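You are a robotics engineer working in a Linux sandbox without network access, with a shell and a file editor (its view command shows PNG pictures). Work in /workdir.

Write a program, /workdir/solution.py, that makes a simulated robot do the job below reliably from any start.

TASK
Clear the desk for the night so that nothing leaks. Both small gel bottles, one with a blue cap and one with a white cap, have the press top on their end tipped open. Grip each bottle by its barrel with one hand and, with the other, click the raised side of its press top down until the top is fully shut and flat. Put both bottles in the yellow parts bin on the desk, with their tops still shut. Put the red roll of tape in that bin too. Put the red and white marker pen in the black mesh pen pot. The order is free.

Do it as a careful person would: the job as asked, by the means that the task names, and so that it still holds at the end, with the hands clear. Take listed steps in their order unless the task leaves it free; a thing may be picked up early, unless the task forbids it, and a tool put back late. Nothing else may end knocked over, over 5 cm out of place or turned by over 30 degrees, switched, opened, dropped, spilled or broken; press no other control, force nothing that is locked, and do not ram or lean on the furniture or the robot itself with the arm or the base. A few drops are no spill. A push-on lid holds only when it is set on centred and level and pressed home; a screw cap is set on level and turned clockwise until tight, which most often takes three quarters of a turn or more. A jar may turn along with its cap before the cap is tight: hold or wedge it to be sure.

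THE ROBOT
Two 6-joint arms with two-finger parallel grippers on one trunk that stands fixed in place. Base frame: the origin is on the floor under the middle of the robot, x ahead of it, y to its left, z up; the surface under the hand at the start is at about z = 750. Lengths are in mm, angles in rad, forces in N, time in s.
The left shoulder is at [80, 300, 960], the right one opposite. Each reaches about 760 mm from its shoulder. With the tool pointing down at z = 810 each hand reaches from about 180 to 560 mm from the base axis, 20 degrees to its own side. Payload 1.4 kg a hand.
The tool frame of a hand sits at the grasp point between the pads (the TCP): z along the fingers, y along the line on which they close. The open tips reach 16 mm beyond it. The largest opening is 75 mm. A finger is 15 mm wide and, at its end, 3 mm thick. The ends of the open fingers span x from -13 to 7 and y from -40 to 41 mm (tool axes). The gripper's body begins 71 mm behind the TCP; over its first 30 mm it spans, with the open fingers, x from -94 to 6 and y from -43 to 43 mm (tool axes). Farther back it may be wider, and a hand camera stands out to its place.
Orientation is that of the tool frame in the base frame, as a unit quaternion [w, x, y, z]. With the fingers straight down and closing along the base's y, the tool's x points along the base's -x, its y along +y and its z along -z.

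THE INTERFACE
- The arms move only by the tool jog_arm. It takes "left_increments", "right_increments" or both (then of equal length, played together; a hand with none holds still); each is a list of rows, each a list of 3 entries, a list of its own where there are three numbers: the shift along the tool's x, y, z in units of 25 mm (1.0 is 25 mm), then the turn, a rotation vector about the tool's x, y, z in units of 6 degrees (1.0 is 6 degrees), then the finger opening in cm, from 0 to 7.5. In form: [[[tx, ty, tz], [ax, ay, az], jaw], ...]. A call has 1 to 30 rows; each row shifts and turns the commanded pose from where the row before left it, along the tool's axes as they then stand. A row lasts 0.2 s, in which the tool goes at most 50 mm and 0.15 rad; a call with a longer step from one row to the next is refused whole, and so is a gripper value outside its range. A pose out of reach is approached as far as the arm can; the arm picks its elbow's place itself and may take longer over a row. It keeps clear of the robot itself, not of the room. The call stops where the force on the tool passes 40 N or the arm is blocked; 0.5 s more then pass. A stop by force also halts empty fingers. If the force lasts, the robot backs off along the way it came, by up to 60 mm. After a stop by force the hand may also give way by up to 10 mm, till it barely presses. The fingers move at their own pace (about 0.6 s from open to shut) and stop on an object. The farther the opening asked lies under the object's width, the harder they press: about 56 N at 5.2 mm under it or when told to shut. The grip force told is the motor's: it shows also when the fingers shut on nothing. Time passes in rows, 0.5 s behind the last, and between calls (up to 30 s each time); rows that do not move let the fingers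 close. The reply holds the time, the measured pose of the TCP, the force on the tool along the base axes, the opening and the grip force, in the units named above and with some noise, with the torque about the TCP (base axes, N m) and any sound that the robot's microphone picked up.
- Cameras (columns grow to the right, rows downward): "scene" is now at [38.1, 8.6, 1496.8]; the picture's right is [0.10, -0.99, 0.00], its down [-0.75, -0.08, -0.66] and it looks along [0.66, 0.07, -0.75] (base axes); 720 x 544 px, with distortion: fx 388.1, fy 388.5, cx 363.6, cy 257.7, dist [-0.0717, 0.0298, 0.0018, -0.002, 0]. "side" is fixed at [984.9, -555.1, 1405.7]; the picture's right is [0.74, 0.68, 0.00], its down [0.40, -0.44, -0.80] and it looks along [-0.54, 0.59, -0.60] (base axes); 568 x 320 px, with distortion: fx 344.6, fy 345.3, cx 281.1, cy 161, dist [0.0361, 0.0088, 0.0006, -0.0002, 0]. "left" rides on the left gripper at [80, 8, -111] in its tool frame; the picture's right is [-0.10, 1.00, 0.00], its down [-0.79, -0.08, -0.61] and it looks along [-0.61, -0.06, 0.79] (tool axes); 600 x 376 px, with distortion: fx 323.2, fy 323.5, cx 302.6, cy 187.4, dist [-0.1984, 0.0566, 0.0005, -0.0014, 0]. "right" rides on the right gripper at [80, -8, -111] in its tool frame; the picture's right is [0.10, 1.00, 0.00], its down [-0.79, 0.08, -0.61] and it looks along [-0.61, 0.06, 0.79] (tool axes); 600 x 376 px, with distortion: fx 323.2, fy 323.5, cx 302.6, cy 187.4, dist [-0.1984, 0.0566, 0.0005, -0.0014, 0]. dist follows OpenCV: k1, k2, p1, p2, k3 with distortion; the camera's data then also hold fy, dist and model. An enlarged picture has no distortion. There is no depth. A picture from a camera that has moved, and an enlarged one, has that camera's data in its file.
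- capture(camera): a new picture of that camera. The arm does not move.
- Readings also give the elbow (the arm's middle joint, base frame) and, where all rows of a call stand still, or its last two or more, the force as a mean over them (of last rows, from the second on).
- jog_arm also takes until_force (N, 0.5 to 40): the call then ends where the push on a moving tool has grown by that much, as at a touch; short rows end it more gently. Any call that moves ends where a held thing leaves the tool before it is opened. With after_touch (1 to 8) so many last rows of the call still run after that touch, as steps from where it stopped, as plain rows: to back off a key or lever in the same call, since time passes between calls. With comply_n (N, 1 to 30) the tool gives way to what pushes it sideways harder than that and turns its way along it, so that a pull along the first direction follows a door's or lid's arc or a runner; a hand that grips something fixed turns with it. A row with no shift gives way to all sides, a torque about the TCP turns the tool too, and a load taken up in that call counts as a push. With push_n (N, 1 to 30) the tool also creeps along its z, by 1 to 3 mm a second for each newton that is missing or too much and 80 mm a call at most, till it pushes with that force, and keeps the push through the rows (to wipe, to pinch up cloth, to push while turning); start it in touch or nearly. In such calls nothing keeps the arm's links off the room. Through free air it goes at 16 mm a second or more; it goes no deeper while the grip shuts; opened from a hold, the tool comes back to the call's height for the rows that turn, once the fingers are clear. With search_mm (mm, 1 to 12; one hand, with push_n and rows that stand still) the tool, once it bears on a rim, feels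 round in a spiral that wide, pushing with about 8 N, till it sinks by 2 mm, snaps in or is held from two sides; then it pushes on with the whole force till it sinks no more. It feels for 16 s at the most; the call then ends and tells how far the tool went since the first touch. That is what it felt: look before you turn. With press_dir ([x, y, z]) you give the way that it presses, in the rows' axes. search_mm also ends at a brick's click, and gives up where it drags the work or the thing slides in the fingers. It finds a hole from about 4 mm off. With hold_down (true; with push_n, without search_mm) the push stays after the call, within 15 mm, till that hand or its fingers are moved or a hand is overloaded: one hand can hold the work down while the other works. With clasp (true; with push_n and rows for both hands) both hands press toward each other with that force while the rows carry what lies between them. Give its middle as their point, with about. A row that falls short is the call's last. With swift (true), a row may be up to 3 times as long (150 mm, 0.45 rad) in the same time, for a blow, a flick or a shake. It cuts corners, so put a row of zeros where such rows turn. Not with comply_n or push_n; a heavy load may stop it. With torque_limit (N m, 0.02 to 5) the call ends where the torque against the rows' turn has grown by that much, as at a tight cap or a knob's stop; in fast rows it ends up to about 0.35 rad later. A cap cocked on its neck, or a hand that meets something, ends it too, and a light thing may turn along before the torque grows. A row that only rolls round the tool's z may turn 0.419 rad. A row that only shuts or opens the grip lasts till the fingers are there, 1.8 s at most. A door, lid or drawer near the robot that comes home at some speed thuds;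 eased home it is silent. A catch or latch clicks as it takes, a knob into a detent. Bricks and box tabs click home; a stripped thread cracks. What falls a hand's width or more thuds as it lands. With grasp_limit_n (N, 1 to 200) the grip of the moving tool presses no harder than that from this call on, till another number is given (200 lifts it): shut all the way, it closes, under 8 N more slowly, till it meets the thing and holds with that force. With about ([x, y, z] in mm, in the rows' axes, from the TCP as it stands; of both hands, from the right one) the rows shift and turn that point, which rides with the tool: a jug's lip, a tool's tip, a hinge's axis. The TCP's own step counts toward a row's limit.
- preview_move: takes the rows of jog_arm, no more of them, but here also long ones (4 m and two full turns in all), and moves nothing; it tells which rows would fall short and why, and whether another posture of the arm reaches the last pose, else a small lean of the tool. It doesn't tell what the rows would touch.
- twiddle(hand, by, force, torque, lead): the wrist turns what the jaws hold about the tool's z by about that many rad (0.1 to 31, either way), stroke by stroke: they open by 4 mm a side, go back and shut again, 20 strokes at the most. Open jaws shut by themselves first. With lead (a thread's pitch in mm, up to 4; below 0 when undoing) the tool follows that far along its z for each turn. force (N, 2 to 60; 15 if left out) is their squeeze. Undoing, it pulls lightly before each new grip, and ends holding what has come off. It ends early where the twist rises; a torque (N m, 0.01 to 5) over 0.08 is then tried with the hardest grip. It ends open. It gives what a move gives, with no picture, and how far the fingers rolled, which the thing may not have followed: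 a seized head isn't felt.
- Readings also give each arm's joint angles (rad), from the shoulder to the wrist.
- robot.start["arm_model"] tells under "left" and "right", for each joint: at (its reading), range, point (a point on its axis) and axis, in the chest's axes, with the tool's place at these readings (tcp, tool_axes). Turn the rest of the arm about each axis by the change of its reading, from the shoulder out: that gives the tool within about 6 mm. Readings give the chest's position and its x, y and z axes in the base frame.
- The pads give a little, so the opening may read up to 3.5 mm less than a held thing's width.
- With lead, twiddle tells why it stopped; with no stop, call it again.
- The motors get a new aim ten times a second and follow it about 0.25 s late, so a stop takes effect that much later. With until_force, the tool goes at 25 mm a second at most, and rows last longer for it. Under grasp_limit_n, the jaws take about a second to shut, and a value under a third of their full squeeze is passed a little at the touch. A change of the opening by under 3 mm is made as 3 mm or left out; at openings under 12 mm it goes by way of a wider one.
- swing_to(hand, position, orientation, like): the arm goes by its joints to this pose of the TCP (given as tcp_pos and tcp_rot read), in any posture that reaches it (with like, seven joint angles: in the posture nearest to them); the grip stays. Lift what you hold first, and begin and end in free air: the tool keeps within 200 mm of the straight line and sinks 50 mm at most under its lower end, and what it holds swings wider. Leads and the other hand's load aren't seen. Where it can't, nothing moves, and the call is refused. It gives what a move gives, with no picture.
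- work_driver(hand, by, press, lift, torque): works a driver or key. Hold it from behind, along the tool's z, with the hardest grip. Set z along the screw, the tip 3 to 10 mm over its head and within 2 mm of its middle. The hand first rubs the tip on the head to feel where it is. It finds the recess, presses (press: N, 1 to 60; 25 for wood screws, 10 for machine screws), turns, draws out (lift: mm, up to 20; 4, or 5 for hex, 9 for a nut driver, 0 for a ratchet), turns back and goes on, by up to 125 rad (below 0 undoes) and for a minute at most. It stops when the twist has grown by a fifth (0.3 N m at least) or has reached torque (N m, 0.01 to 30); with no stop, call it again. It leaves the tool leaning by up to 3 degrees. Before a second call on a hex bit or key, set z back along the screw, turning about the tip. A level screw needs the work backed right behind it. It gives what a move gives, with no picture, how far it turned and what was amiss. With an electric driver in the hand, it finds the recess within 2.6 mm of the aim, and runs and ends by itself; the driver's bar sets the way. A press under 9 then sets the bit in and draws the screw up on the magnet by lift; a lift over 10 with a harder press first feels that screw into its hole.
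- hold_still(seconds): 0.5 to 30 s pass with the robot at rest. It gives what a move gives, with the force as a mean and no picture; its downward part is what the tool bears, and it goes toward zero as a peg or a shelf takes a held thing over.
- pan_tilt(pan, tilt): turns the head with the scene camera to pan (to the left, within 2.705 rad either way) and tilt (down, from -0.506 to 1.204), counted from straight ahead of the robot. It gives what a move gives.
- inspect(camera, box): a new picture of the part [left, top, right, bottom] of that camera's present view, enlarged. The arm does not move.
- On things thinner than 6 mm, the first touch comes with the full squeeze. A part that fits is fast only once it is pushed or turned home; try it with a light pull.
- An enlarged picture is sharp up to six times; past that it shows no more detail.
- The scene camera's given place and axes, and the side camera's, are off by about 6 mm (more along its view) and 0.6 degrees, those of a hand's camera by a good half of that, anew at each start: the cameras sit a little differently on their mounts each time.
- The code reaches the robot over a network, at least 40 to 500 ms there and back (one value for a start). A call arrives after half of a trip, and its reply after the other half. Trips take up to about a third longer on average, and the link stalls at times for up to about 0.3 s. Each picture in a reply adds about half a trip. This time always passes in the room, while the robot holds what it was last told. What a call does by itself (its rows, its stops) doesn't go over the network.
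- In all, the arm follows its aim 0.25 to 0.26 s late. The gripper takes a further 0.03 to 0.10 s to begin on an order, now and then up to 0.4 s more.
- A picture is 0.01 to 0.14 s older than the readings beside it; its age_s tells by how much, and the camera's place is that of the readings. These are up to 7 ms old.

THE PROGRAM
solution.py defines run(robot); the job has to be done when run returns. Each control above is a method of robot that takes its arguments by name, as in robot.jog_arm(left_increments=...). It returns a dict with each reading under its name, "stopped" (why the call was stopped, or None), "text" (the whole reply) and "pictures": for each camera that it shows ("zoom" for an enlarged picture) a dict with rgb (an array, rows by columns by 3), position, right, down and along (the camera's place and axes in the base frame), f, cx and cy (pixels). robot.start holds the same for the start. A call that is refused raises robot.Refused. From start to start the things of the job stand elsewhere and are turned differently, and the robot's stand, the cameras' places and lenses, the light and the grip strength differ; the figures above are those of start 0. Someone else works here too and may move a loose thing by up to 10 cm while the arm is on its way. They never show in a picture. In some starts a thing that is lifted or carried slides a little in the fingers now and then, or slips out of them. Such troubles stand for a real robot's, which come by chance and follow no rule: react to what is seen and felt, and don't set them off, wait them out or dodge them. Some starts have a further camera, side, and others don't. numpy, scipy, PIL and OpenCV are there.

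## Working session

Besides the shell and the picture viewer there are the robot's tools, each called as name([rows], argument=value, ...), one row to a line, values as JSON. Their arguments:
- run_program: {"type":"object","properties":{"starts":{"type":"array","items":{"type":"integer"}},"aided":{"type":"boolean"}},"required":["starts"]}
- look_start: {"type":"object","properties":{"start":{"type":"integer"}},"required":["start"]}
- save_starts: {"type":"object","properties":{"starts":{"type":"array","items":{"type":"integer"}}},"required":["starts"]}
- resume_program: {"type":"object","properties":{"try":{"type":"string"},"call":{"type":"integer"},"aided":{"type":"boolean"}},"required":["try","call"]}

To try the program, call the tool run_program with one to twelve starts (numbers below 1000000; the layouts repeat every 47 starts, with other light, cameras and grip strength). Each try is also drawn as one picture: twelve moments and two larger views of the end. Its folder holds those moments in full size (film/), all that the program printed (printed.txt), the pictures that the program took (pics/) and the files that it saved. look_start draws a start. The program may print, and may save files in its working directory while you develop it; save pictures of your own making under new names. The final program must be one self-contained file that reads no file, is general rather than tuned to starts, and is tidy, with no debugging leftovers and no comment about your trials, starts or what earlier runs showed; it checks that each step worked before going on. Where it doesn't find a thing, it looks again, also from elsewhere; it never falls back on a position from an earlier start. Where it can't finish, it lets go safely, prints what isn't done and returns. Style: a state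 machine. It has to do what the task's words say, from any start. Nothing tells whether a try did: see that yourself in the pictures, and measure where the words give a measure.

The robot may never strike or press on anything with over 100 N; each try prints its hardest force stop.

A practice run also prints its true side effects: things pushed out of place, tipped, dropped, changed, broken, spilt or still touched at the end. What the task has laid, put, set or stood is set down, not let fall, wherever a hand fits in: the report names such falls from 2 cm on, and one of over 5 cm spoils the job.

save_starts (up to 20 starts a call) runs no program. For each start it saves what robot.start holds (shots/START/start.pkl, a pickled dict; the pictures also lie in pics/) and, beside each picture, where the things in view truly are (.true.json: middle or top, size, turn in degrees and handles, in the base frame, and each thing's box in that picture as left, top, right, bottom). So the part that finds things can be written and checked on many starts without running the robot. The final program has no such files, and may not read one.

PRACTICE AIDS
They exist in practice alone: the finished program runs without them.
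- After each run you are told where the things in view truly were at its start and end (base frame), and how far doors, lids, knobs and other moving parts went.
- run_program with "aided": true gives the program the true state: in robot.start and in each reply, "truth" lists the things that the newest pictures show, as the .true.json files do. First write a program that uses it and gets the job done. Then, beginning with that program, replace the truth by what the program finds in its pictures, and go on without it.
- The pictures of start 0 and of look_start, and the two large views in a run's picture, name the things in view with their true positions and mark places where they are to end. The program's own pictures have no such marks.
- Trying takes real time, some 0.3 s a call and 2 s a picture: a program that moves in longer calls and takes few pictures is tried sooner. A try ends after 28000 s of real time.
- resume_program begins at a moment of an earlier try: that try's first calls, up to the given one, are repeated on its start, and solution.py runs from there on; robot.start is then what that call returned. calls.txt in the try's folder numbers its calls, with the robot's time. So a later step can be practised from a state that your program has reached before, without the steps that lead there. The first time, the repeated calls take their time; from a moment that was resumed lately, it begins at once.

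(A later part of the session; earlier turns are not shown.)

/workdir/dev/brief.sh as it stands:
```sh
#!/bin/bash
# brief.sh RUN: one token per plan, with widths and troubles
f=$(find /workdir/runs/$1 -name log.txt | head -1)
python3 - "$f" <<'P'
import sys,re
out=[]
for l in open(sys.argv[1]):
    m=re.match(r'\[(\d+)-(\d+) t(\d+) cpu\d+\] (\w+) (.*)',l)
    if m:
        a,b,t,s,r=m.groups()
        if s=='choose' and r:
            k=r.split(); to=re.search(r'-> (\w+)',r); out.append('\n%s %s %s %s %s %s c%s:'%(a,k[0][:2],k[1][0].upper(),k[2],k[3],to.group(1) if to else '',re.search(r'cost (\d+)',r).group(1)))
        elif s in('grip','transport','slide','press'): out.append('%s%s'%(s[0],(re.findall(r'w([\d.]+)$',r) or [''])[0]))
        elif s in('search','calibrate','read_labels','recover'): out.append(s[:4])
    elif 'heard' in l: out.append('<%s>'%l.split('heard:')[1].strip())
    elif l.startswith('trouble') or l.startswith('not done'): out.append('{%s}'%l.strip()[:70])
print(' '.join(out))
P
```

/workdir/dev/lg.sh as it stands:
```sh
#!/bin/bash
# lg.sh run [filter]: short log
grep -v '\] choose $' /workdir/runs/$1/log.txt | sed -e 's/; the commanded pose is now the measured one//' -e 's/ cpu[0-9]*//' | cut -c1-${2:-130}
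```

run_program(starts=[146,147,148,149,150,151,152,153,154,155,156,157], aided=true)

```text
start 146: the program ran to its end; ended at 433 s after 294 calls; force stops 0; side effects: none; picture: runs/045_start146/film.png
truly, at the start (base frame, mm): hand gel bottle middle [637.0, -177.0, 794.0], turned -101.0 degrees; blue press top middle [637.0, -177.0, 850.0], turned to 20.0 degrees (shut 0.0, open 20.0); parts bin middle [657.0, 192.0, 812.0], turned -114.0 degrees; nearly empty gel bottle middle [520.0, 81.0, 794.0], turned 110.0 degrees; white press top middle [521.0, 81.0, 850.0], turned to 20.0 degrees (shut 0.0, open 20.0); insulating tape middle [305.0, 175.0, 759.0], turned -93.0 degrees; marker pen middle [586.0, -70.0, 759.0], turned 58.0 degrees; pen pot middle [430.0, 130.0, 799.0], turned -108.0 degrees; rechargeable battery middle [395.0, 436.0, 778.0], turned 140.0 degrees; rechargeable battery middle [420.0, 461.0, 778.0], turned 29.0 degrees; rechargeable battery middle [369.0, 461.0, 778.0], turned 103.0 degrees; battery rack middle [382.0, 474.0, 761.0], turned -45.0 degrees; rechargeable battery middle [395.0, 486.0, 778.0], turned -8.0 degrees; rechargeable battery middle [344.0, 486.0, 778.0], turned 66.0 degrees; large steel washer middle [578.0, 366.0, 752.0], turned -45.0 degrees; rechargeable battery middle [369.0, 512.0, 778.0], turned -45.0 degrees
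truly, at the end (base frame, mm): hand gel bottle middle [653.0, 193.0, 798.0], turned -26.0 degrees; blue press top middle [653.0, 193.0, 854.0], turned to 0.0 degrees (shut 0.0, open 20.0); parts bin middle [657.0, 192.0, 812.0], turned -114.0 degrees; nearly empty gel bottle middle [711.0, 165.0, 798.0], turned 164.0 degrees; white press top middle [711.0, 165.0, 854.0], turned to 0.0 degrees (shut 0.0, open 20.0); insulating tape middle [603.0, 236.0, 763.0], turned -3.0 degrees; marker pen middle [409.0, 127.0, 821.0], turned -6.0 degrees; pen pot middle [430.0, 130.0, 799.0], turned -108.0 degrees; rechargeable battery middle [395.0, 436.0, 778.0], turned 140.0 degrees; rechargeable battery middle [369.0, 461.0, 778.0], turned 103.0 degrees; rechargeable battery middle [420.0, 461.0, 778.0], turned 29.0 degrees; rechargeable battery middle [395.0, 486.0, 778.0], turned -8.0 degrees; rechargeable battery middle [344.0, 486.0, 778.0], turned 66.0 degrees; rechargeable battery middle [369.0, 512.0, 778.0], turned -45.0 degrees; battery rack middle [382.0, 474.0, 761.0], turned -45.0 degrees; test button middle [477.0, 527.0, 786.0], slid to -0.0 (shut 0.0, open 2.0)
truly, parts that move: blue press top turns from 0 (shut) to 20 (open) degrees: 20 at the start, -0 to 20 on the way, 0 at the end; white press top turns from 0 (shut) to 20 (open) degrees: 20 at the start, -0 to 20 on the way, 0 at the end; test button slides from 0 (shut) to 2 (open) mm: -0 at the start, -0 to -0 on the way, -0 at the end; battery tester lid turns from 0 (shut) to 125 (open) degrees: -0 at the start, -0 to -0 on the way, -0 at the end
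calls 294 pictures 41 clock 433.1

start 147: the program ran to its end; ended at 674 s after 492 calls; force stops 0; side effects: none; picture: runs/045_start147/film.png
truly, at the start (base frame, mm): hand gel bottle middle [706.0, -83.0, 794.0], turned -97.0 degrees; blue press top middle [706.0, -83.0, 850.0], turned to 20.0 degrees (shut 0.0, open 20.0); parts bin middle [812.0, 266.0, 812.0], turned -163.0 degrees; nearly empty gel bottle middle [538.0, 155.0, 794.0], turned -129.0 degrees; white press top middle [538.0, 155.0, 850.0], turned to 20.0 degrees (shut 0.0, open 20.0); insulating tape middle [473.0, 209.0, 759.0], turned 97.0 degrees; marker pen middle [579.0, 47.0, 759.0], turned -71.0 degrees; pen pot middle [607.0, 349.0, 799.0], turned 35.0 degrees; rechargeable battery middle [395.0, 365.0, 778.0], turned 140.0 degrees; rechargeable battery middle [420.0, 390.0, 778.0], turned 29.0 degrees; rechargeable battery middle [369.0, 390.0, 778.0], turned 103.0 degrees; rechargeable battery middle [395.0, 416.0, 778.0], turned -8.0 degrees; battery rack middle [382.0, 403.0, 761.0], turned -45.0 degrees; rechargeable battery middle [344.0, 416.0, 778.0], turned 66.0 degrees; rechargeable battery middle [369.0, 441.0, 778.0], turned -45.0 degrees; test button middle [477.0, 456.0, 786.0], slid to -0.0 (shut 0.0, open 2.0)
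truly, at the end (base frame, mm): hand gel bottle middle [823.0, 264.0, 798.0], turned 10.0 degrees; blue press top middle [823.0, 264.0, 854.0], turned to 0.0 degrees (shut 0.0, open 20.0); parts bin middle [812.0, 266.0, 812.0], turned 180.0 degrees; nearly empty gel bottle middle [818.0, 183.0, 798.0], turned -67.0 degrees; white press top middle [818.0, 183.0, 854.0], turned to 0.0 degrees (shut 0.0, open 20.0); insulating tape middle [833.0, 337.0, 763.0], turned -65.0 degrees; marker pen middle [608.0, 348.0, 821.0], turned -119.0 degrees; pen pot middle [607.0, 349.0, 799.0], turned 35.0 degrees; rechargeable battery middle [369.0, 390.0, 778.0], turned 103.0 degrees; rechargeable battery middle [395.0, 416.0, 778.0], turned -8.0 degrees; rechargeable battery middle [344.0, 416.0, 778.0], turned 66.0 degrees; rechargeable battery middle [369.0, 441.0, 778.0], turned -45.0 degrees; rechargeable battery middle [395.0, 365.0, 778.0], turned 140.0 degrees; rechargeable battery middle [420.0, 390.0, 778.0], turned 29.0 degrees; test button middle [477.0, 456.0, 786.0], slid to -0.0 (shut 0.0, open 2.0); battery rack middle [382.0, 403.0, 761.0], turned -45.0 degrees
truly, parts that move: blue press top turns from 0 (shut) to 20 (open) degrees: 20 at the start, -0 to 20 on the way, 0 at the end; white press top turns from 0 (shut) to 20 (open) degrees: 20 at the start, -0 to 20 on the way, 0 at the end; test button slides from 0 (shut) to 2 (open) mm: -0 at the start, -0 to -0 on the way, -0 at the end; battery tester lid turns from 0 (shut) to 125 (open) degrees: -0 at the start, -0 to -0 on the way, -0 at the end
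calls 492 pictures 59 clock 674.0

start 148: the program ran to its end; ended at 536 s after 360 calls; force stops 0; side effects: none; picture: runs/045_start148/film.png
truly, at the start (base frame, mm): hand gel bottle middle [566.0, -253.0, 794.0], turned 79.0 degrees; blue press top middle [566.0, -253.0, 850.0], turned to 20.0 degrees (shut 0.0, open 20.0); parts bin middle [681.0, 87.0, 812.0], turned -157.0 degrees; nearly empty gel bottle middle [513.0, 36.0, 794.0], turned 167.0 degrees; white press top middle [513.0, 36.0, 850.0], turned to 20.0 degrees (shut 0.0, open 20.0); insulating tape middle [315.0, 50.0, 759.0], turned -35.0 degrees; marker pen middle [413.0, -91.0, 759.0], turned -44.0 degrees; pen pot middle [459.0, 296.0, 799.0], turned -79.0 degrees; rechargeable battery middle [359.0, 330.0, 778.0], turned 140.0 degrees; rechargeable battery middle [385.0, 355.0, 778.0], turned 29.0 degrees; rechargeable battery middle [334.0, 355.0, 778.0], turned 103.0 degrees; rechargeable battery middle [359.0, 380.0, 778.0], turned -8.0 degrees; battery rack middle [346.0, 368.0, 761.0], turned -45.0 degrees; test button middle [442.0, 421.0, 786.0], slid to -0.0 (shut 0.0, open 2.0); rechargeable battery middle [308.0, 380.0, 778.0], turned 66.0 degrees; rechargeable battery middle [334.0, 406.0, 778.0], turned -45.0 degrees
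truly, at the end (base frame, mm): hand gel bottle middle [690.0, 80.0, 798.0], turned 9.0 degrees; blue press top middle [690.0, 80.0, 854.0], turned to 0.0 degrees (shut 0.0, open 20.0); parts bin middle [681.0, 87.0, 812.0], turned -157.0 degrees; nearly empty gel bottle middle [682.0, 178.0, 798.0], turned -13.0 degrees; white press top middle [682.0, 178.0, 854.0], turned to 0.0 degrees (shut 0.0, open 20.0); insulating tape middle [644.0, 133.0, 763.0], turned 15.0 degrees; marker pen middle [466.0, 298.0, 821.0], turned 33.0 degrees; pen pot middle [459.0, 296.0, 799.0], turned -79.0 degrees; battery tester lid middle [478.0, 457.0, 806.0], turned to -0.0 degrees (shut 0.0, open 125.0); test button middle [442.0, 421.0, 786.0], slid to -0.0 (shut 0.0, open 2.0); rechargeable battery middle [359.0, 380.0, 778.0], turned -8.0 degrees; rechargeable battery middle [385.0, 355.0, 778.0], turned 29.0 degrees; rechargeable battery middle [334.0, 406.0, 778.0], turned -45.0 degrees; rechargeable battery middle [334.0, 355.0, 778.0], turned 103.0 degrees; rechargeable battery middle [359.0, 330.0, 778.0], turned 140.0 degrees; rechargeable battery middle [308.0, 380.0, 778.0], turned 66.0 degrees
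truly, parts that move: blue press top turns from 0 (shut) to 20 (open) degrees: 20 at the start, -0 to 20 on the way, 0 at the end; white press top turns from 0 (shut) to 20 (open) degrees: 20 at the start, -0 to 20 on the way, 0 at the end; test button slides from 0 (shut) to 2 (open) mm: -0 at the start, -0 to -0 on the way, -0 at the end; battery tester lid turns from 0 (shut) to 125 (open) degrees: -0 at the start, -0 to -0 on the way, -0 at the end; battery charger lid turns from 0 (shut) to 125 (open) degrees: -0 at the start, -0 to -0 on the way, -0 at the end
trouble: the white bottle slid in the right hand
trouble: the blue bottle slid in the right hand
calls 360 pictures 54 clock 535.0

start 149: the program ran to its end; ended at 547 s after 379 calls; force stops 0; side effects: none; picture: runs/045_start149/film.png
truly, at the start (base frame, mm): hand gel bottle middle [588.0, -148.0, 794.0], turned 143.0 degrees; blue press top middle [588.0, -148.0, 850.0], turned to 20.0 degrees (shut 0.0, open 20.0); parts bin middle [712.0, 56.0, 812.0], turned -14.0 degrees; nearly empty gel bottle middle [433.0, 10.0, 794.0], turned 86.0 degrees; white press top middle [433.0, 10.0, 850.0], turned to 20.0 degrees (shut 0.0, open 20.0); insulating tape middle [272.0, 130.0, 759.0], turned -12.0 degrees; marker pen middle [493.0, -83.0, 759.0], turned -136.0 degrees; pen pot middle [483.0, 120.0, 799.0], turned -109.0 degrees; rechargeable battery middle [359.0, 400.0, 778.0], turned 140.0 degrees; rechargeable battery middle [385.0, 426.0, 778.0], turned 29.0 degrees; rechargeable battery middle [334.0, 426.0, 778.0], turned 103.0 degrees; large steel washer middle [520.0, 308.0, 752.0], turned -45.0 degrees; rechargeable battery middle [359.0, 451.0, 778.0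], turned -8.0 degrees; battery rack middle [346.0, 438.0, 761.0], turned -45.0 degrees; rechargeable battery middle [308.0, 451.0, 778.0], turned 66.0 degrees; rechargeable battery middle [334.0, 477.0, 778.0], turned -45.0 degrees
truly, at the end (base frame, mm): hand gel bottle middle [703.0, 45.0, 798.0], turned -48.0 degrees; blue press top middle [703.0, 45.0, 854.0], turned to 0.0 degrees (shut 0.0, open 20.0); parts bin middle [707.0, 57.0, 812.0], turned -11.0 degrees; nearly empty gel bottle middle [710.0, -27.0, 798.0], turned -156.0 degrees; white press top middle [710.0, -27.0, 854.0], turned to 0.0 degrees (shut 0.0, open 20.0); insulating tape middle [715.0, 111.0, 763.0], turned 25.0 degrees; marker pen middle [467.0, 127.0, 821.0], turned 157.0 degrees; pen pot middle [483.0, 120.0, 799.0], turned -109.0 degrees; rechargeable battery middle [385.0, 426.0, 778.0], turned 29.0 degrees; rechargeable battery middle [359.0, 400.0, 778.0], turned 140.0 degrees; rechargeable battery middle [359.0, 451.0, 778.0], turned -8.0 degrees; rechargeable battery middle [334.0, 426.0, 778.0], turned 103.0 degrees; test button middle [442.0, 491.0, 786.0], slid to -0.0 (shut 0.0, open 2.0); rechargeable battery middle [334.0, 477.0, 778.0], turned -45.0 degrees; rechargeable battery middle [308.0, 451.0, 778.0], turned 66.0 degrees; battery tester lid middle [478.0, 527.0, 806.0], turned to -0.0 degrees (shut 0.0, open 125.0)
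truly, parts that move: blue press top turns from 0 (shut) to 20 (open) degrees: 20 at the start, -0 to 20 on the way, 0 at the end; white press top turns from 0 (shut) to 20 (open) degrees: 20 at the start, -0 to 20 on the way, 0 at the end; test button slides from 0 (shut) to 2 (open) mm: -0 at the start, -0 to -0 on the way, -0 at the end; battery tester lid turns from 0 (shut) to 125 (open) degrees: -0 at the start, -0 to -0 on the way, -0 at the end
calls 379 pictures 48 clock 547.3

start 150: the program ran to its end; ended at 794 s after 529 calls; force stops 0; side effects: none; picture: runs/045_start150/film.png
truly, at the start (base frame, mm): hand gel bottle middle [591.0, -105.0, 794.0], turned 169.0 degrees; blue press top middle [591.0, -104.0, 850.0], turned to 20.0 degrees (shut 0.0, open 20.0); parts bin middle [795.0, 200.0, 812.0], turned 129.0 degrees; nearly empty gel bottle middle [416.0, -38.0, 794.0], turned 65.0 degrees; white press top middle [416.0, -38.0, 850.0], turned to 20.0 degrees (shut 0.0, open 20.0); insulating tape middle [383.0, 233.0, 759.0], turned -180.0 degrees; marker pen middle [644.0, 57.0, 759.0], turned 105.0 degrees; pen pot middle [610.0, 225.0, 799.0], turned -120.0 degrees; rechargeable battery middle [359.0, 400.0, 778.0], turned 140.0 degrees; rechargeable battery middle [385.0, 426.0, 778.0], turned 29.0 degrees; rechargeable battery middle [334.0, 426.0, 778.0], turned 103.0 degrees; rechargeable battery middle [359.0, 451.0, 778.0], turned -8.0 degrees; battery rack middle [346.0, 438.0, 761.0], turned -45.0 degrees; rechargeable battery middle [308.0, 451.0, 778.0], turned 66.0 degrees; rechargeable battery middle [334.0, 477.0, 778.0], turned -45.0 degrees; test button middle [442.0, 491.0, 786.0], slid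 to -0.0 (shut 0.0, open 2.0)
truly, at the end (base frame, mm): hand gel bottle middle [869.0, 209.0, 766.0], turned -77.0 degrees; blue press top middle [923.0, 221.0, 766.0], turned to -0.0 degrees (shut 0.0, open 20.0); parts bin middle [802.0, 211.0, 812.0], turned 124.0 degrees; nearly empty gel bottle middle [876.0, 242.0, 798.0], turned -174.0 degrees; white press top middle [876.0, 242.0, 854.0], turned to 0.0 degrees (shut 0.0, open 20.0); insulating tape middle [780.0, 175.0, 763.0], turned 146.0 degrees; marker pen middle [607.0, 222.0, 821.0], turned 57.0 degrees; pen pot middle [611.0, 227.0, 799.0], turned -114.0 degrees; rechargeable battery middle [359.0, 400.0, 778.0], turned 140.0 degrees; rechargeable battery middle [385.0, 426.0, 778.0], turned 29.0 degrees; rechargeable battery middle [334.0, 426.0, 778.0], turned 103.0 degrees; rechargeable battery middle [359.0, 451.0, 778.0], turned -8.0 degrees; rechargeable battery middle [308.0, 451.0, 778.0], turned 66.0 degrees; rechargeable battery middle [334.0, 477.0, 778.0], turned -45.0 degrees; test button middle [442.0, 491.0, 786.0], slid to -0.0 (shut 0.0, open 2.0); battery tester lid middle [478.0, 527.0, 806.0], turned to -0.0 degrees (shut 0.0, open 125.0)
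truly, parts that move: blue press top turns from 0 (shut) to 20 (open) degrees: 20 at the start, -0 to 20 on the way, -0 at the end; white press top turns from 0 (shut) to 20 (open) degrees: 20 at the start, -0 to 20 on the way, 0 at the end; test button slides from 0 (shut) to 2 (open) mm: -0 at the start, -0 to -0 on the way, -0 at the end; battery tester lid turns from 0 (shut) to 125 (open) degrees: -0 at the start, -0 to -0 on the way, -0 at the end
calls 529 pictures 63 clock 792.7

start 151: the program ran to its end; ended at 697 s after 382 calls; force stops 0; side effects: none; picture: runs/045_start151/film.png
truly, at the start (base frame, mm): hand gel bottle middle [625.0, -116.0, 794.0], turned 137.0 degrees; blue press top middle [625.0, -116.0, 850.0], turned to 20.0 degrees (shut 0.0, open 20.0); parts bin middle [748.0, 163.0, 812.0], turned 34.0 degrees; nearly empty gel bottle middle [549.0, 109.0, 794.0], turned 48.0 degrees; white press top middle [549.0, 109.0, 850.0], turned to 20.0 degrees (shut 0.0, open 20.0); insulating tape middle [437.0, 17.0, 759.0], turned -5.0 degrees; marker pen middle [581.0, -31.0, 759.0], turned -84.0 degrees; pen pot middle [483.0, 202.0, 799.0], turned 107.0 degrees; rechargeable battery middle [395.0, 436.0, 778.0], turned 140.0 degrees; rechargeable battery middle [420.0, 461.0, 778.0], turned 29.0 degrees; rechargeable battery middle [369.0, 461.0, 778.0], turned 103.0 degrees; battery rack middle [382.0, 474.0, 761.0], turned -45.0 degrees; rechargeable battery middle [395.0, 486.0, 778.0], turned -8.0 degrees; rechargeable battery middle [344.0, 486.0, 778.0], turned 66.0 degrees; large steel washer middle [571.0, 359.0, 752.0], turned -45.0 degrees; rechargeable battery middle [369.0, 512.0, 778.0],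 turned -45.0 degrees
truly, at the end (base frame, mm): hand gel bottle middle [786.0, 114.0, 798.0], turned 11.0 degrees; blue press top middle [786.0, 114.0, 854.0], turned to 0.0 degrees (shut 0.0, open 20.0); parts bin middle [787.0, 117.0, 812.0], turned 33.0 degrees; nearly empty gel bottle middle [824.0, 76.0, 798.0], turned 21.0 degrees; white press top middle [824.0, 76.0, 854.0], turned to 0.0 degrees (shut 0.0, open 20.0); insulating tape middle [765.0, 168.0, 763.0], turned 21.0 degrees; marker pen middle [481.0, 203.0, 821.0], turned 47.0 degrees; pen pot middle [483.0, 202.0, 799.0], turned 106.0 degrees; rechargeable battery middle [395.0, 436.0, 778.0], turned 140.0 degrees; rechargeable battery middle [369.0, 461.0, 778.0], turned 103.0 degrees; rechargeable battery middle [420.0, 461.0, 778.0], turned 29.0 degrees; rechargeable battery middle [395.0, 486.0, 778.0], turned -8.0 degrees; rechargeable battery middle [344.0, 486.0, 778.0], turned 66.0 degrees; rechargeable battery middle [369.0, 512.0, 778.0], turned -45.0 degrees; battery rack middle [382.0, 474.0, 761.0], turned -45.0 degrees; test button middle [477.0, 527.0, 786.0], slid to -0.0 (shut 0.0, open 2.0)
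truly, parts that move: blue press top turns from 0 (shut) to 20 (open) degrees: 20 at the start, -0 to 20 on the way, 0 at the end; white press top turns from 0 (shut) to 20 (open) degrees: 20 at the start, -0 to 20 on the way, 0 at the end; test button slides from 0 (shut) to 2 (open) mm: -0 at the start, -0 to -0 on the way, -0 at the end; battery tester lid turns from 0 (shut) to 125 (open) degrees: -0 at the start, -0 to -0 on the way, -0 at the end
calls 382 pictures 52 clock 695.9

start 152: the program ran to its end; ended at 529 s after 342 calls; force stops 0; side effects: none; picture: runs/045_start152/film.png
truly, at the start (base frame, mm): hand gel bottle middle [501.0, -117.0, 794.0], turned 134.0 degrees; blue press top middle [501.0, -117.0, 850.0], turned to 20.0 degrees (shut 0.0, open 20.0); parts bin middle [689.0, 67.0, 812.0], turned -46.0 degrees; nearly empty gel bottle middle [419.0, 112.0, 794.0], turned 172.0 degrees; white press top middle [419.0, 113.0, 850.0], turned to 20.0 degrees (shut 0.0, open 20.0); insulating tape middle [334.0, 221.0, 759.0], turned 144.0 degrees; marker pen middle [432.0, -47.0, 759.0], turned -14.0 degrees; pen pot middle [580.0, 318.0, 799.0], turned 32.0 degrees; rechargeable battery middle [359.0, 400.0, 778.0], turned 140.0 degrees; rechargeable battery middle [385.0, 426.0, 778.0], turned 29.0 degrees; rechargeable battery middle [334.0, 426.0, 778.0], turned 103.0 degrees; rechargeable battery middle [359.0, 451.0, 778.0], turned -8.0 degrees; battery rack middle [346.0, 438.0, 761.0], turned -45.0 degrees; white gel bottle cap middle [419.0, 112.0, 836.0], turned 172.0 degrees; rechargeable battery middle [308.0, 451.0, 778.0], turned 66.0 degrees; gel bottle cap middle [501.0, -117.0, 836.0], turned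 134.0 degrees
truly, at the end (base frame, mm): hand gel bottle middle [711.0, 97.0, 798.0], turned -4.0 degrees; blue press top middle [711.0, 97.0, 854.0], turned to 0.0 degrees (shut 0.0, open 20.0); parts bin middle [659.0, 82.0, 812.0], turned -62.0 degrees; nearly empty gel bottle middle [651.0, 78.0, 798.0], turned -157.0 degrees; white press top middle [651.0, 78.0, 854.0], turned to 0.0 degrees (shut 0.0, open 20.0); insulating tape middle [608.0, 45.0, 763.0], turned 124.0 degrees; marker pen middle [575.0, 311.0, 821.0], turned 5.0 degrees; pen pot middle [580.0, 318.0, 799.0], turned 32.0 degrees; rechargeable battery middle [359.0, 400.0, 778.0], turned 140.0 degrees; rechargeable battery middle [385.0, 426.0, 778.0], turned 29.0 degrees; rechargeable battery middle [334.0, 426.0, 778.0], turned 103.0 degrees; rechargeable battery middle [359.0, 451.0, 778.0], turned -8.0 degrees; test button middle [442.0, 491.0, 786.0], slid to -0.0 (shut 0.0, open 2.0); rechargeable battery middle [308.0, 451.0, 778.0], turned 66.0 degrees; rechargeable battery middle [334.0, 477.0, 778.0], turned -45.0 degrees; battery tester lid middle [478.0, 527.0, 806.0], turned to -0.0 degrees (shut 0.0, open 125.0)
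truly, parts that move: blue press top turns from 0 (shut) to 20 (open) degrees: 20 at the start, -0 to 20 on the way, 0 at the end; white press top turns from 0 (shut) to 20 (open) degrees: 20 at the start, -0 to 20 on the way, 0 at the end; test button slides from 0 (shut) to 2 (open) mm: -0 at the start, -0 to -0 on the way, -0 at the end; battery tester lid turns from 0 (shut) to 125 (open) degrees: -0 at the start, -0 to -0 on the way, -0 at the end
calls 342 pictures 50 clock 529.0

start 153: the program ran to its end; ended at 511 s after 325 calls; force stops 0; side effects: none; picture: runs/045_start153/film.png
truly, at the start (base frame, mm): hand gel bottle middle [678.0, -110.0, 794.0], turned -117.0 degrees; blue press top middle [678.0, -110.0, 850.0], turned to 20.0 degrees (shut 0.0, open 20.0); parts bin middle [688.0, 115.0, 812.0], turned -129.0 degrees; nearly empty gel bottle middle [488.0, -31.0, 794.0], turned -65.0 degrees; white press top middle [488.0, -31.0, 850.0], turned to 20.0 degrees (shut 0.0, open 20.0); insulating tape middle [297.0, 93.0, 759.0], turned -167.0 degrees; marker pen middle [583.0, -222.0, 759.0], turned -36.0 degrees; pen pot middle [518.0, 66.0, 799.0], turned -44.0 degrees; rechargeable battery middle [395.0, 365.0, 778.0], turned 140.0 degrees; rechargeable battery middle [420.0, 390.0, 778.0], turned 29.0 degrees; rechargeable battery middle [369.0, 390.0, 778.0], turned 103.0 degrees; rechargeable battery middle [395.0, 416.0, 778.0], turned -8.0 degrees; battery rack middle [382.0, 403.0, 761.0], turned -45.0 degrees; rechargeable battery middle [344.0, 416.0, 778.0], turned 66.0 degrees; rechargeable battery middle [369.0, 441.0, 778.0], turned -45.0 degrees; test button middle [477.0, 456.0, 786.0], slid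 to -0.0 (shut 0.0, open 2.0)
truly, at the end (base frame, mm): hand gel bottle middle [704.0, 123.0, 798.0], turned -13.0 degrees; blue press top middle [704.0, 123.0, 854.0], turned to 0.0 degrees (shut 0.0, open 20.0); parts bin middle [688.0, 115.0, 812.0], turned -129.0 degrees; nearly empty gel bottle middle [744.0, 77.0, 798.0], turned -41.0 degrees; white press top middle [744.0, 77.0, 854.0], turned to 0.0 degrees (shut 0.0, open 20.0); insulating tape middle [638.0, 152.0, 763.0], turned -146.0 degrees; marker pen middle [515.0, 48.0, 821.0], turned 51.0 degrees; pen pot middle [518.0, 66.0, 799.0], turned -44.0 degrees; rechargeable battery middle [369.0, 390.0, 778.0], turned 103.0 degrees; rechargeable battery middle [395.0, 416.0, 778.0], turned -8.0 degrees; rechargeable battery middle [344.0, 416.0, 778.0], turned 66.0 degrees; rechargeable battery middle [395.0, 365.0, 778.0], turned 140.0 degrees; rechargeable battery middle [369.0, 441.0, 778.0], turned -45.0 degrees; rechargeable battery middle [420.0, 390.0, 778.0], turned 29.0 degrees; test button middle [477.0, 456.0, 786.0], slid to -0.0 (shut 0.0, open 2.0); battery rack middle [382.0, 403.0, 761.0], turned -45.0 degrees
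truly, parts that move: blue press top turns from 0 (shut) to 20 (open) degrees: 20 at the start, -0 to 20 on the way, 0 at the end; white press top turns from 0 (shut) to 20 (open) degrees: 20 at the start, -0 to 20 on the way, 0 at the end; test button slides from 0 (shut) to 2 (open) mm: -0 at the start, -0 to -0 on the way, -0 at the end; battery tester lid turns from 0 (shut) to 125 (open) degrees: -0 at the start, -0 to -0 on the way, -0 at the end
trouble: the blue bottle slid in the left hand
calls 325 pictures 47 clock 510.3

start 154: the program ran to its end; ended at 858 s after 481 calls; force stops 0; side effects: none; picture: runs/045_start154/film.png
truly, at the start (base frame, mm): hand gel bottle middle [721.0, -21.0, 794.0], turned 101.0 degrees; blue press top middle [721.0, -21.0, 850.0], turned to 20.0 degrees (shut 0.0, open 20.0); parts bin middle [800.0, 279.0, 812.0], turned 116.0 degrees; nearly empty gel bottle middle [552.0, 69.0, 794.0], turned 128.0 degrees; white press top middle [552.0, 69.0, 850.0], turned to 20.0 degrees (shut 0.0, open 20.0); insulating tape middle [429.0, 272.0, 759.0], turned 79.0 degrees; marker pen middle [655.0, -33.0, 759.0], turned -43.0 degrees; pen pot middle [549.0, 391.0, 799.0], turned -105.0 degrees; rechargeable battery middle [324.0, 436.0, 778.0], turned 140.0 degrees; rechargeable battery middle [349.0, 461.0, 778.0], turned 29.0 degrees; rechargeable battery middle [298.0, 461.0, 778.0], turned 103.0 degrees; rechargeable battery middle [324.0, 486.0, 778.0], turned -8.0 degrees; battery rack middle [311.0, 474.0, 761.0], turned -45.0 degrees; test button middle [407.0, 527.0, 786.0], slid to -0.0 (shut 0.0, open 2.0); battery tester middle [429.0, 549.0, 779.0], turned -45.0 degrees; battery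 tester lid middle [443.0, 563.0, 806.0], turned to -0.0 degrees (shut 0.0, open 125.0)
truly, at the end (base frame, mm): hand gel bottle middle [806.0, 272.0, 798.0], turned 145.0 degrees; blue press top middle [806.0, 272.0, 854.0], turned to 0.0 degrees (shut 0.0, open 20.0); parts bin middle [801.0, 273.0, 812.0], turned 115.0 degrees; nearly empty gel bottle middle [874.0, 305.0, 798.0], turned -153.0 degrees; white press top middle [874.0, 305.0, 854.0], turned to 0.0 degrees (shut 0.0, open 20.0); insulating tape middle [754.0, 257.0, 763.0], turned 106.0 degrees; marker pen middle [551.0, 390.0, 821.0], turned 74.0 degrees; pen pot middle [549.0, 391.0, 799.0], turned -105.0 degrees; rechargeable battery middle [324.0, 436.0, 778.0], turned 140.0 degrees; rechargeable battery middle [349.0, 461.0, 778.0], turned 29.0 degrees; rechargeable battery middle [298.0, 461.0, 778.0], turned 103.0 degrees; rechargeable battery middle [324.0, 486.0, 778.0], turned -8.0 degrees; test button middle [407.0, 527.0, 786.0], slid to -0.0 (shut 0.0, open 2.0); battery tester lid middle [443.0, 563.0, 806.0], turned to -0.0 degrees (shut 0.0, open 125.0); rechargeable battery middle [273.0, 486.0, 778.0], turned 66.0 degrees; rechargeable battery middle [298.0, 512.0, 778.0], turned -45.0 degrees
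truly, parts that move: blue press top turns from 0 (shut) to 20 (open) degrees: 20 at the start, -0 to 20 on the way, 0 at the end; white press top turns from 0 (shut) to 20 (open) degrees: 20 at the start, -0 to 20 on the way, 0 at the end; test button slides from 0 (shut) to 2 (open) mm: -0 at the start, -0 to -0 on the way, -0 at the end; battery tester lid turns from 0 (shut) to 125 (open) degrees: -0 at the start, -0 to -0 on the way, -0 at the end
calls 481 pictures 56 clock 857.4

start 155: the program ran to its end; ended at 727 s after 453 calls; force stops 0; side effects: none; picture: runs/045_start155/film.png
truly, at the start (base frame, mm): hand gel bottle middle [684.0, -195.0, 794.0], turned -54.0 degrees; blue press top middle [684.0, -195.0, 850.0], turned to 20.0 degrees (shut 0.0, open 20.0); parts bin middle [711.0, 65.0, 812.0], turned -6.0 degrees; nearly empty gel bottle middle [469.0, -21.0, 794.0], turned -149.0 degrees; white press top middle [469.0, -20.0, 850.0], turned to 20.0 degrees (shut 0.0, open 20.0); insulating tape middle [431.0, 93.0, 759.0], turned 88.0 degrees; marker pen middle [580.0, -83.0, 759.0], turned -47.0 degrees; pen pot middle [404.0, 221.0, 799.0], turned 139.0 degrees; rechargeable battery middle [359.0, 400.0, 778.0], turned 140.0 degrees; rechargeable battery middle [385.0, 426.0, 778.0], turned 29.0 degrees; large steel washer middle [506.0, 293.0, 752.0], turned -45.0 degrees; rechargeable battery middle [334.0, 426.0, 778.0], turned 103.0 degrees; rechargeable battery middle [359.0, 451.0, 778.0], turned -8.0 degrees; battery rack middle [346.0, 438.0, 761.0], turned -45.0 degrees; rechargeable battery middle [308.0, 451.0, 778.0], turned 66.0 degrees; rechargeable battery middle [334.0, 477.0, 778.0],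 turned -45.0 degrees
truly, at the end (base frame, mm): hand gel bottle middle [720.0, 69.0, 798.0], turned -7.0 degrees; blue press top middle [720.0, 69.0, 854.0], turned to 0.0 degrees (shut 0.0, open 20.0); parts bin middle [710.0, 65.0, 812.0], turned -5.0 degrees; nearly empty gel bottle middle [722.0, 145.0, 798.0], turned -103.0 degrees; white press top middle [722.0, 145.0, 854.0], turned to 0.0 degrees (shut 0.0, open 20.0); insulating tape middle [705.0, 0.0, 763.0], turned -147.0 degrees; marker pen middle [404.0, 230.0, 821.0], turned 22.0 degrees; pen pot middle [404.0, 221.0, 799.0], turned 139.0 degrees; rechargeable battery middle [359.0, 400.0, 778.0], turned 140.0 degrees; rechargeable battery middle [385.0, 426.0, 778.0], turned 29.0 degrees; rechargeable battery middle [334.0, 426.0, 778.0], turned 103.0 degrees; rechargeable battery middle [359.0, 451.0, 778.0], turned -8.0 degrees; rechargeable battery middle [308.0, 451.0, 778.0], turned 66.0 degrees; rechargeable battery middle [334.0, 477.0, 778.0], turned -45.0 degrees; test button middle [442.0, 491.0, 786.0], slid to -0.0 (shut 0.0, open 2.0); battery tester lid middle [478.0, 527.0, 806.0], turned to -0.0 degrees (shut 0.0, open 125.0)
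truly, parts that move: blue press top turns from 0 (shut) to 20 (open) degrees: 20 at the start, -0 to 20 on the way, 0 at the end; white press top turns from 0 (shut) to 20 (open) degrees: 20 at the start, -0 to 20 on the way, 0 at the end; test button slides from 0 (shut) to 2 (open) mm: -0 at the start, -0 to -0 on the way, -0 at the end; battery tester lid turns from 0 (shut) to 125 (open) degrees: -0 at the start, -0 to -0 on the way, -0 at the end
calls 453 pictures 60 clock 726.5

start 156: the program ran to its end; ended at 757 s after 470 calls; force stops 0; side effects: none; picture: runs/045_start156/film.png
truly, at the start (base frame, mm): hand gel bottle middle [721.0, -97.0, 794.0], turned -63.0 degrees; blue press top middle [720.0, -97.0, 850.0], turned to 20.0 degrees (shut 0.0, open 20.0); parts bin middle [795.0, 243.0, 812.0], turned -49.0 degrees; nearly empty gel bottle middle [519.0, 116.0, 794.0], turned -78.0 degrees; white press top middle [519.0, 116.0, 850.0], turned to 20.0 degrees (shut 0.0, open 20.0); insulating tape middle [416.0, 168.0, 759.0], turned 129.0 degrees; marker pen middle [591.0, 20.0, 759.0], turned -103.0 degrees; pen pot middle [686.0, 379.0, 799.0], turned 52.0 degrees; rechargeable battery middle [289.0, 400.0, 778.0], turned 140.0 degrees; rechargeable battery middle [314.0, 426.0, 778.0], turned 29.0 degrees; rechargeable battery middle [263.0, 426.0, 778.0], turned 103.0 degrees; rechargeable battery middle [288.0, 451.0, 778.0], turned -8.0 degrees; test button middle [371.0, 491.0, 786.0], slid to -0.0 (shut 0.0, open 2.0); battery rack middle [276.0, 438.0, 761.0], turned -45.0 degrees; white gel bottle cap middle [519.0, 116.0, 836.0], turned -78.0 degrees; battery tester lid middle [407.0, 527.0, 806.0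], turned to -0.0 degrees (shut 0.0, open 125.0)
truly, at the end (base frame, mm): hand gel bottle middle [754.0, 152.0, 798.0], turned -15.0 degrees; blue press top middle [754.0, 152.0, 854.0], turned to 0.0 degrees (shut 0.0, open 20.0); parts bin middle [794.0, 231.0, 812.0], turned -49.0 degrees; nearly empty gel bottle middle [811.0, 230.0, 798.0], turned 40.0 degrees; white press top middle [811.0, 230.0, 854.0], turned to 0.0 degrees (shut 0.0, open 20.0); insulating tape middle [741.0, 201.0, 763.0], turned 109.0 degrees; marker pen middle [685.0, 376.0, 821.0], turned 15.0 degrees; pen pot middle [686.0, 379.0, 799.0], turned 53.0 degrees; battery tester lid middle [407.0, 527.0, 806.0], turned to -0.0 degrees (shut 0.0, open 125.0); test button middle [371.0, 491.0, 786.0], slid to -0.0 (shut 0.0, open 2.0); rechargeable battery middle [314.0, 426.0, 778.0], turned 29.0 degrees; rechargeable battery middle [289.0, 400.0, 778.0], turned 140.0 degrees; rechargeable battery middle [288.0, 451.0, 778.0], turned -8.0 degrees; rechargeable battery middle [263.0, 426.0, 778.0], turned 103.0 degrees; battery tester middle [394.0, 514.0, 779.0], turned -45.0 degrees; rechargeable battery middle [263.0, 477.0, 778.0], turned -45.0 degrees
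truly, parts that move: blue press top turns from 0 (shut) to 20 (open) degrees: 20 at the start, -0 to 20 on the way, 0 at the end; white press top turns from 0 (shut) to 20 (open) degrees: 20 at the start, -0 to 20 on the way, 0 at the end; test button slides from 0 (shut) to 2 (open) mm: -0 at the start, -0 to -0 on the way, -0 at the end; battery tester lid turns from 0 (shut) to 125 (open) degrees: -0 at the start, -0 to -0 on the way, -0 at the end
calls 470 pictures 58 clock 755.7

start 157: the program ran to its end; ended at 817 s after 510 calls; force stops 0; side effects: none; picture: runs/045_start157/film.png
truly, at the start (base frame, mm): hand gel bottle middle [431.0, -203.0, 794.0], turned 95.0 degrees; blue press top middle [431.0, -203.0, 850.0], turned to 20.0 degrees (shut 0.0, open 20.0); parts bin middle [803.0, -111.0, 812.0], turned -82.0 degrees; nearly empty gel bottle middle [410.0, 93.0, 794.0], turned 116.0 degrees; white press top middle [410.0, 93.0, 850.0], turned to 20.0 degrees (shut 0.0, open 20.0); insulating tape middle [418.0, 224.0, 759.0], turned -73.0 degrees; marker pen middle [361.0, 7.0, 759.0], turned 8.0 degrees; pen pot middle [516.0, 16.0, 799.0], turned 46.0 degrees; gel bottle cap middle [431.0, -203.0, 836.0], turned 95.0 degrees; rechargeable battery middle [487.0, 379.0, 778.0], turned 95.0 degrees; rechargeable battery middle [487.0, 415.0, 778.0], turned 58.0 degrees; rechargeable battery middle [523.0, 379.0, 778.0], turned -16.0 degrees; battery rack middle [505.0, 415.0, 761.0], turned -90.0 degrees; rechargeable battery middle [523.0, 415.0, 778.0], turned -53.0 degrees; rechargeable battery middle [487.0, 451.0, 778.0], turned 21.0 degrees; white gel bottle cap middle [410.0, 93.0, 836.0], turned 116.0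 degrees
truly, at the end (base frame, mm): hand gel bottle middle [714.0, -91.0, 798.0], turned 49.0 degrees; blue press top middle [714.0, -91.0, 854.0], turned to 0.0 degrees (shut 0.0, open 20.0); parts bin middle [801.0, -107.0, 812.0], turned -84.0 degrees; nearly empty gel bottle middle [793.0, -108.0, 798.0], turned -178.0 degrees; white press top middle [793.0, -108.0, 854.0], turned to 0.0 degrees (shut 0.0, open 20.0); insulating tape middle [746.0, -135.0, 763.0], turned -103.0 degrees; marker pen middle [518.0, 11.0, 821.0], turned -98.0 degrees; pen pot middle [516.0, 16.0, 799.0], turned 46.0 degrees; rechargeable battery middle [487.0, 379.0, 778.0], turned 95.0 degrees; rechargeable battery middle [487.0, 415.0, 778.0], turned 58.0 degrees; rechargeable battery middle [487.0, 451.0, 778.0], turned 21.0 degrees; rechargeable battery middle [523.0, 379.0, 778.0], turned -16.0 degrees; rechargeable battery middle [523.0, 415.0, 778.0], turned -53.0 degrees; rechargeable battery middle [523.0, 451.0, 778.0], turned -90.0 degrees; battery rack middle [505.0, 415.0, 761.0], turned -90.0 degrees; test button middle [610.0, 385.0, 786.0], slid to -0.0 (shut 0.0, open 2.0)
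truly, parts that move: blue press top turns from 0 (shut) to 20 (open) degrees: 20 at the start, -0 to 20 on the way, 0 at the end; white press top turns from 0 (shut) to 20 (open) degrees: 20 at the start, -0 to 20 on the way, 0 at the end; test button slides from 0 (shut) to 2 (open) mm: -0 at the start, -0 to -0 on the way, -0 at the end; front thumb screw turns from 0 (shut) to 720 (open) degrees: 0 at the start, 0 to 0 on the way, 0 at the end; back thumb screw turns from 0 (shut) to 720 (open) degrees: 0 at the start, 0 to 0 on the way, 0 at the end
trouble: the right hand does not hold the white bottle
calls 510 pictures 71 clock 816.0
```

```bash
cd /workdir
OMP_NUM_THREADS=1 python3 dev/bumps.py 045 2>&1 | cut -c1-400; ./dev/brief.sh 045_start150 | cut -c1-150
```

```text
045_start146 
045_start147 446 appro(marker) marker[-17, -25, 0]; 447 appro(marker) marker[-19, -25, -1]
045_start148 
045_start149 
045_start150 
045_start151 65 appro(tape) bin[39, -40, -1]
045_start152 60 appro(tape) tape[7, 4, 1]; 61 appro(tape) tape[69, 35, -1]
045_start153 
045_start154 
045_start155 
045_start156 
045_start157 130 revie(white) marker[2, -9, -1]; 428 set_d(white) tape[-3, -2, 0]
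cali cali 
26 Sl L rim pot  c52: g5.5 s19.7 
63 Sl L rim bin  c37: g2.9 s29.6 
111 Mo L wall tape InBin c94: g14.8 t14.8 
143 Mo R barrel white OnDesk c47: g24.4 t24.1 
171 St R faces white  c25: g24.9 <click> p24.6 
209 Mo L barrel white InBin c23: g24.1 t24.1 
246 Mo R barrel blue OnDesk c55: g24.9 t24.9 
275 St R faces blue  c24: g25.2 <click> p25.2 
312 Mo R barrel blue OnDesk c108: g24.9 t24.9 
339 Mo L barrel blue InBin c58: g24.6 t24.6 
379 Sl L rim bin  c178: g2.6 s29.6 
424 Mo L shaft marker OnDesk c59: g19.4 t19.4 
455 Sl L rim pot  c38: g5.8 s19.7 
493 Mo R shaft marker InPot c27: g19.7 t19.7
```

```bash
cd /workdir && cat dev/tr.py | head -20; python3 dev/tr.py 045_start150 "hand gel bottle" 360 425 2>&1 | cut -c1-130 | awk 'NR%2==1' | head -36; ./dev/lg.sh 045_start150 150 | sed -n '/^\[339/,/^\[424/p' | head -14
```

```text
# tr.py run name a b: truth of a thing at each picture/call where it changed
import sys,glob,pickle,numpy as np
d,name,a,b=sys.argv[1],sys.argv[2],int(sys.argv[3]),int(sys.argv[4])
f=open(glob.glob('/workdir/runs/'+d+'/**/rec.pkl',recursive=True)[0],'rb'); i=-1; last=None
while 1:
    try: n,kw,rep=pickle.load(f)
    except EOFError: break
    i+=1
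    if not a<=i<=b or not isinstance(rep,dict): continue
    t=rep.get('truth') or []; t=t.values() if isinstance(t,dict) else t
    for x in t:
        if name in x['name']:
            s=(x['centre'],x.get('yaw'),x.get('tilt'))
            if s!=last: print(i,n[:5],kw.get('camera',''),*s)
            last=s
360 swing  [623.0, 248.0, 860.0] -63.0 1
362 swing  [636.0, 229.0, 807.0] -64.0 1
364 swing  [636.0, 228.0, 807.0] -63.0 1
366 swing  [644.0, 227.0, 811.0] -63.0 2
368 swing  [641.0, 222.0, 799.0] -64.0 1
390 jog_a  [643.0, 222.0, 798.0] -63.0 0
392 swing  [724.0, 209.0, 766.0] -104.0 91
394 swing  [735.0, 200.0, 766.0] -108.0 90
396 swing  [747.0, 188.0, 766.0] -111.0 90
398 swing  [762.0, 179.0, 766.0] -113.0 90
400 swing  [785.0, 171.0, 766.0] -112.0 90
402 swing  [803.0, 170.0, 766.0] -108.0 90
404 swing  [818.0, 174.0, 766.0] -104.0 90
406 swing  [831.0, 179.0, 766.0] -99.0 90
408 swing  [842.0, 183.0, 766.0] -94.0 90
410 swing  [851.0, 188.0, 766.0] -90.0 90
412 swing  [860.0, 199.0, 766.0] -84.0 90
414 swing  [866.0, 206.0, 766.0] -79.0 90
[339-339 t544] choose Move left barrel blue bottle cost 58 at [429.2  69.8] -> InBin [640.7 222.  798.5]
[339-342 t551] approach bl:-1,0/9 wh:-2,-2 ta:-0,1 ma:-3,-1/-1 po:-1,-0 bi:1,-2/0 w50.5
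[342-352 t563] grip wh:-2,-2 ta:-0,1 ma:-3,-1/-1 po:-1,-0 bi:1,-2/0 w24.6
[352-355 t568] transport wh:-1,-1 ta:-0,2 ma:-2,-1/-1 po:-1,0 bi:2,-2/0 w24.6
[355-375 t587] set_down bl:-1,-2 wh:-1,-1 ta:-0,2 ma:-2,-1/-1 po:-1,0 bi:2,-2/0 w37.7
[375-376 t587] confirm bl:-1,0 wh:-0,-1 ta:0,2 ma:-2,-1/-1 po:-1,0 bi:2,-2/0 w37.7
[376-379 t593] review bl:-0,0 wh:-0,-1 ta:0,2 ma:-2,-1/-1 po:-1,0 bi:2,-2/0 w37.7
[379-379 t593] choose Slide left rim bin cost 178 at [639.9 225.3] -> [795. 208.]
[379-383 t605] approach bl:-1,0 wh:-0,-1 ta:0,2 ma:-2,-1/-1 po:-1,0 bi:2,-2/0 w43.8
[383-391 t618] grip bl:-77,11,z32 wh:-19,-29 ta:-39,6 ma:-2,-1/-1 po:-1,0 bi:-18,-18/-15 w2.6
[391-421 t645] slide bl:-67,-9,z32 wh:-3,-8 ta:-27,-6 ma:-2,-1/-1 po:-1,0 bi:-2,-10/-6 w29.6
[421-424 t650] review bl:-67,-9,z32 wh:-5,-5 ta:-27,-6 ma:-2,-1/-1 po:-1,0 bi:-1,-1/-1 w29.6
[424-424 t650] choose Move left shaft marker cost 59 at [641.8  56.3] -> OnDesk [412.9  54.3 759. ]
```

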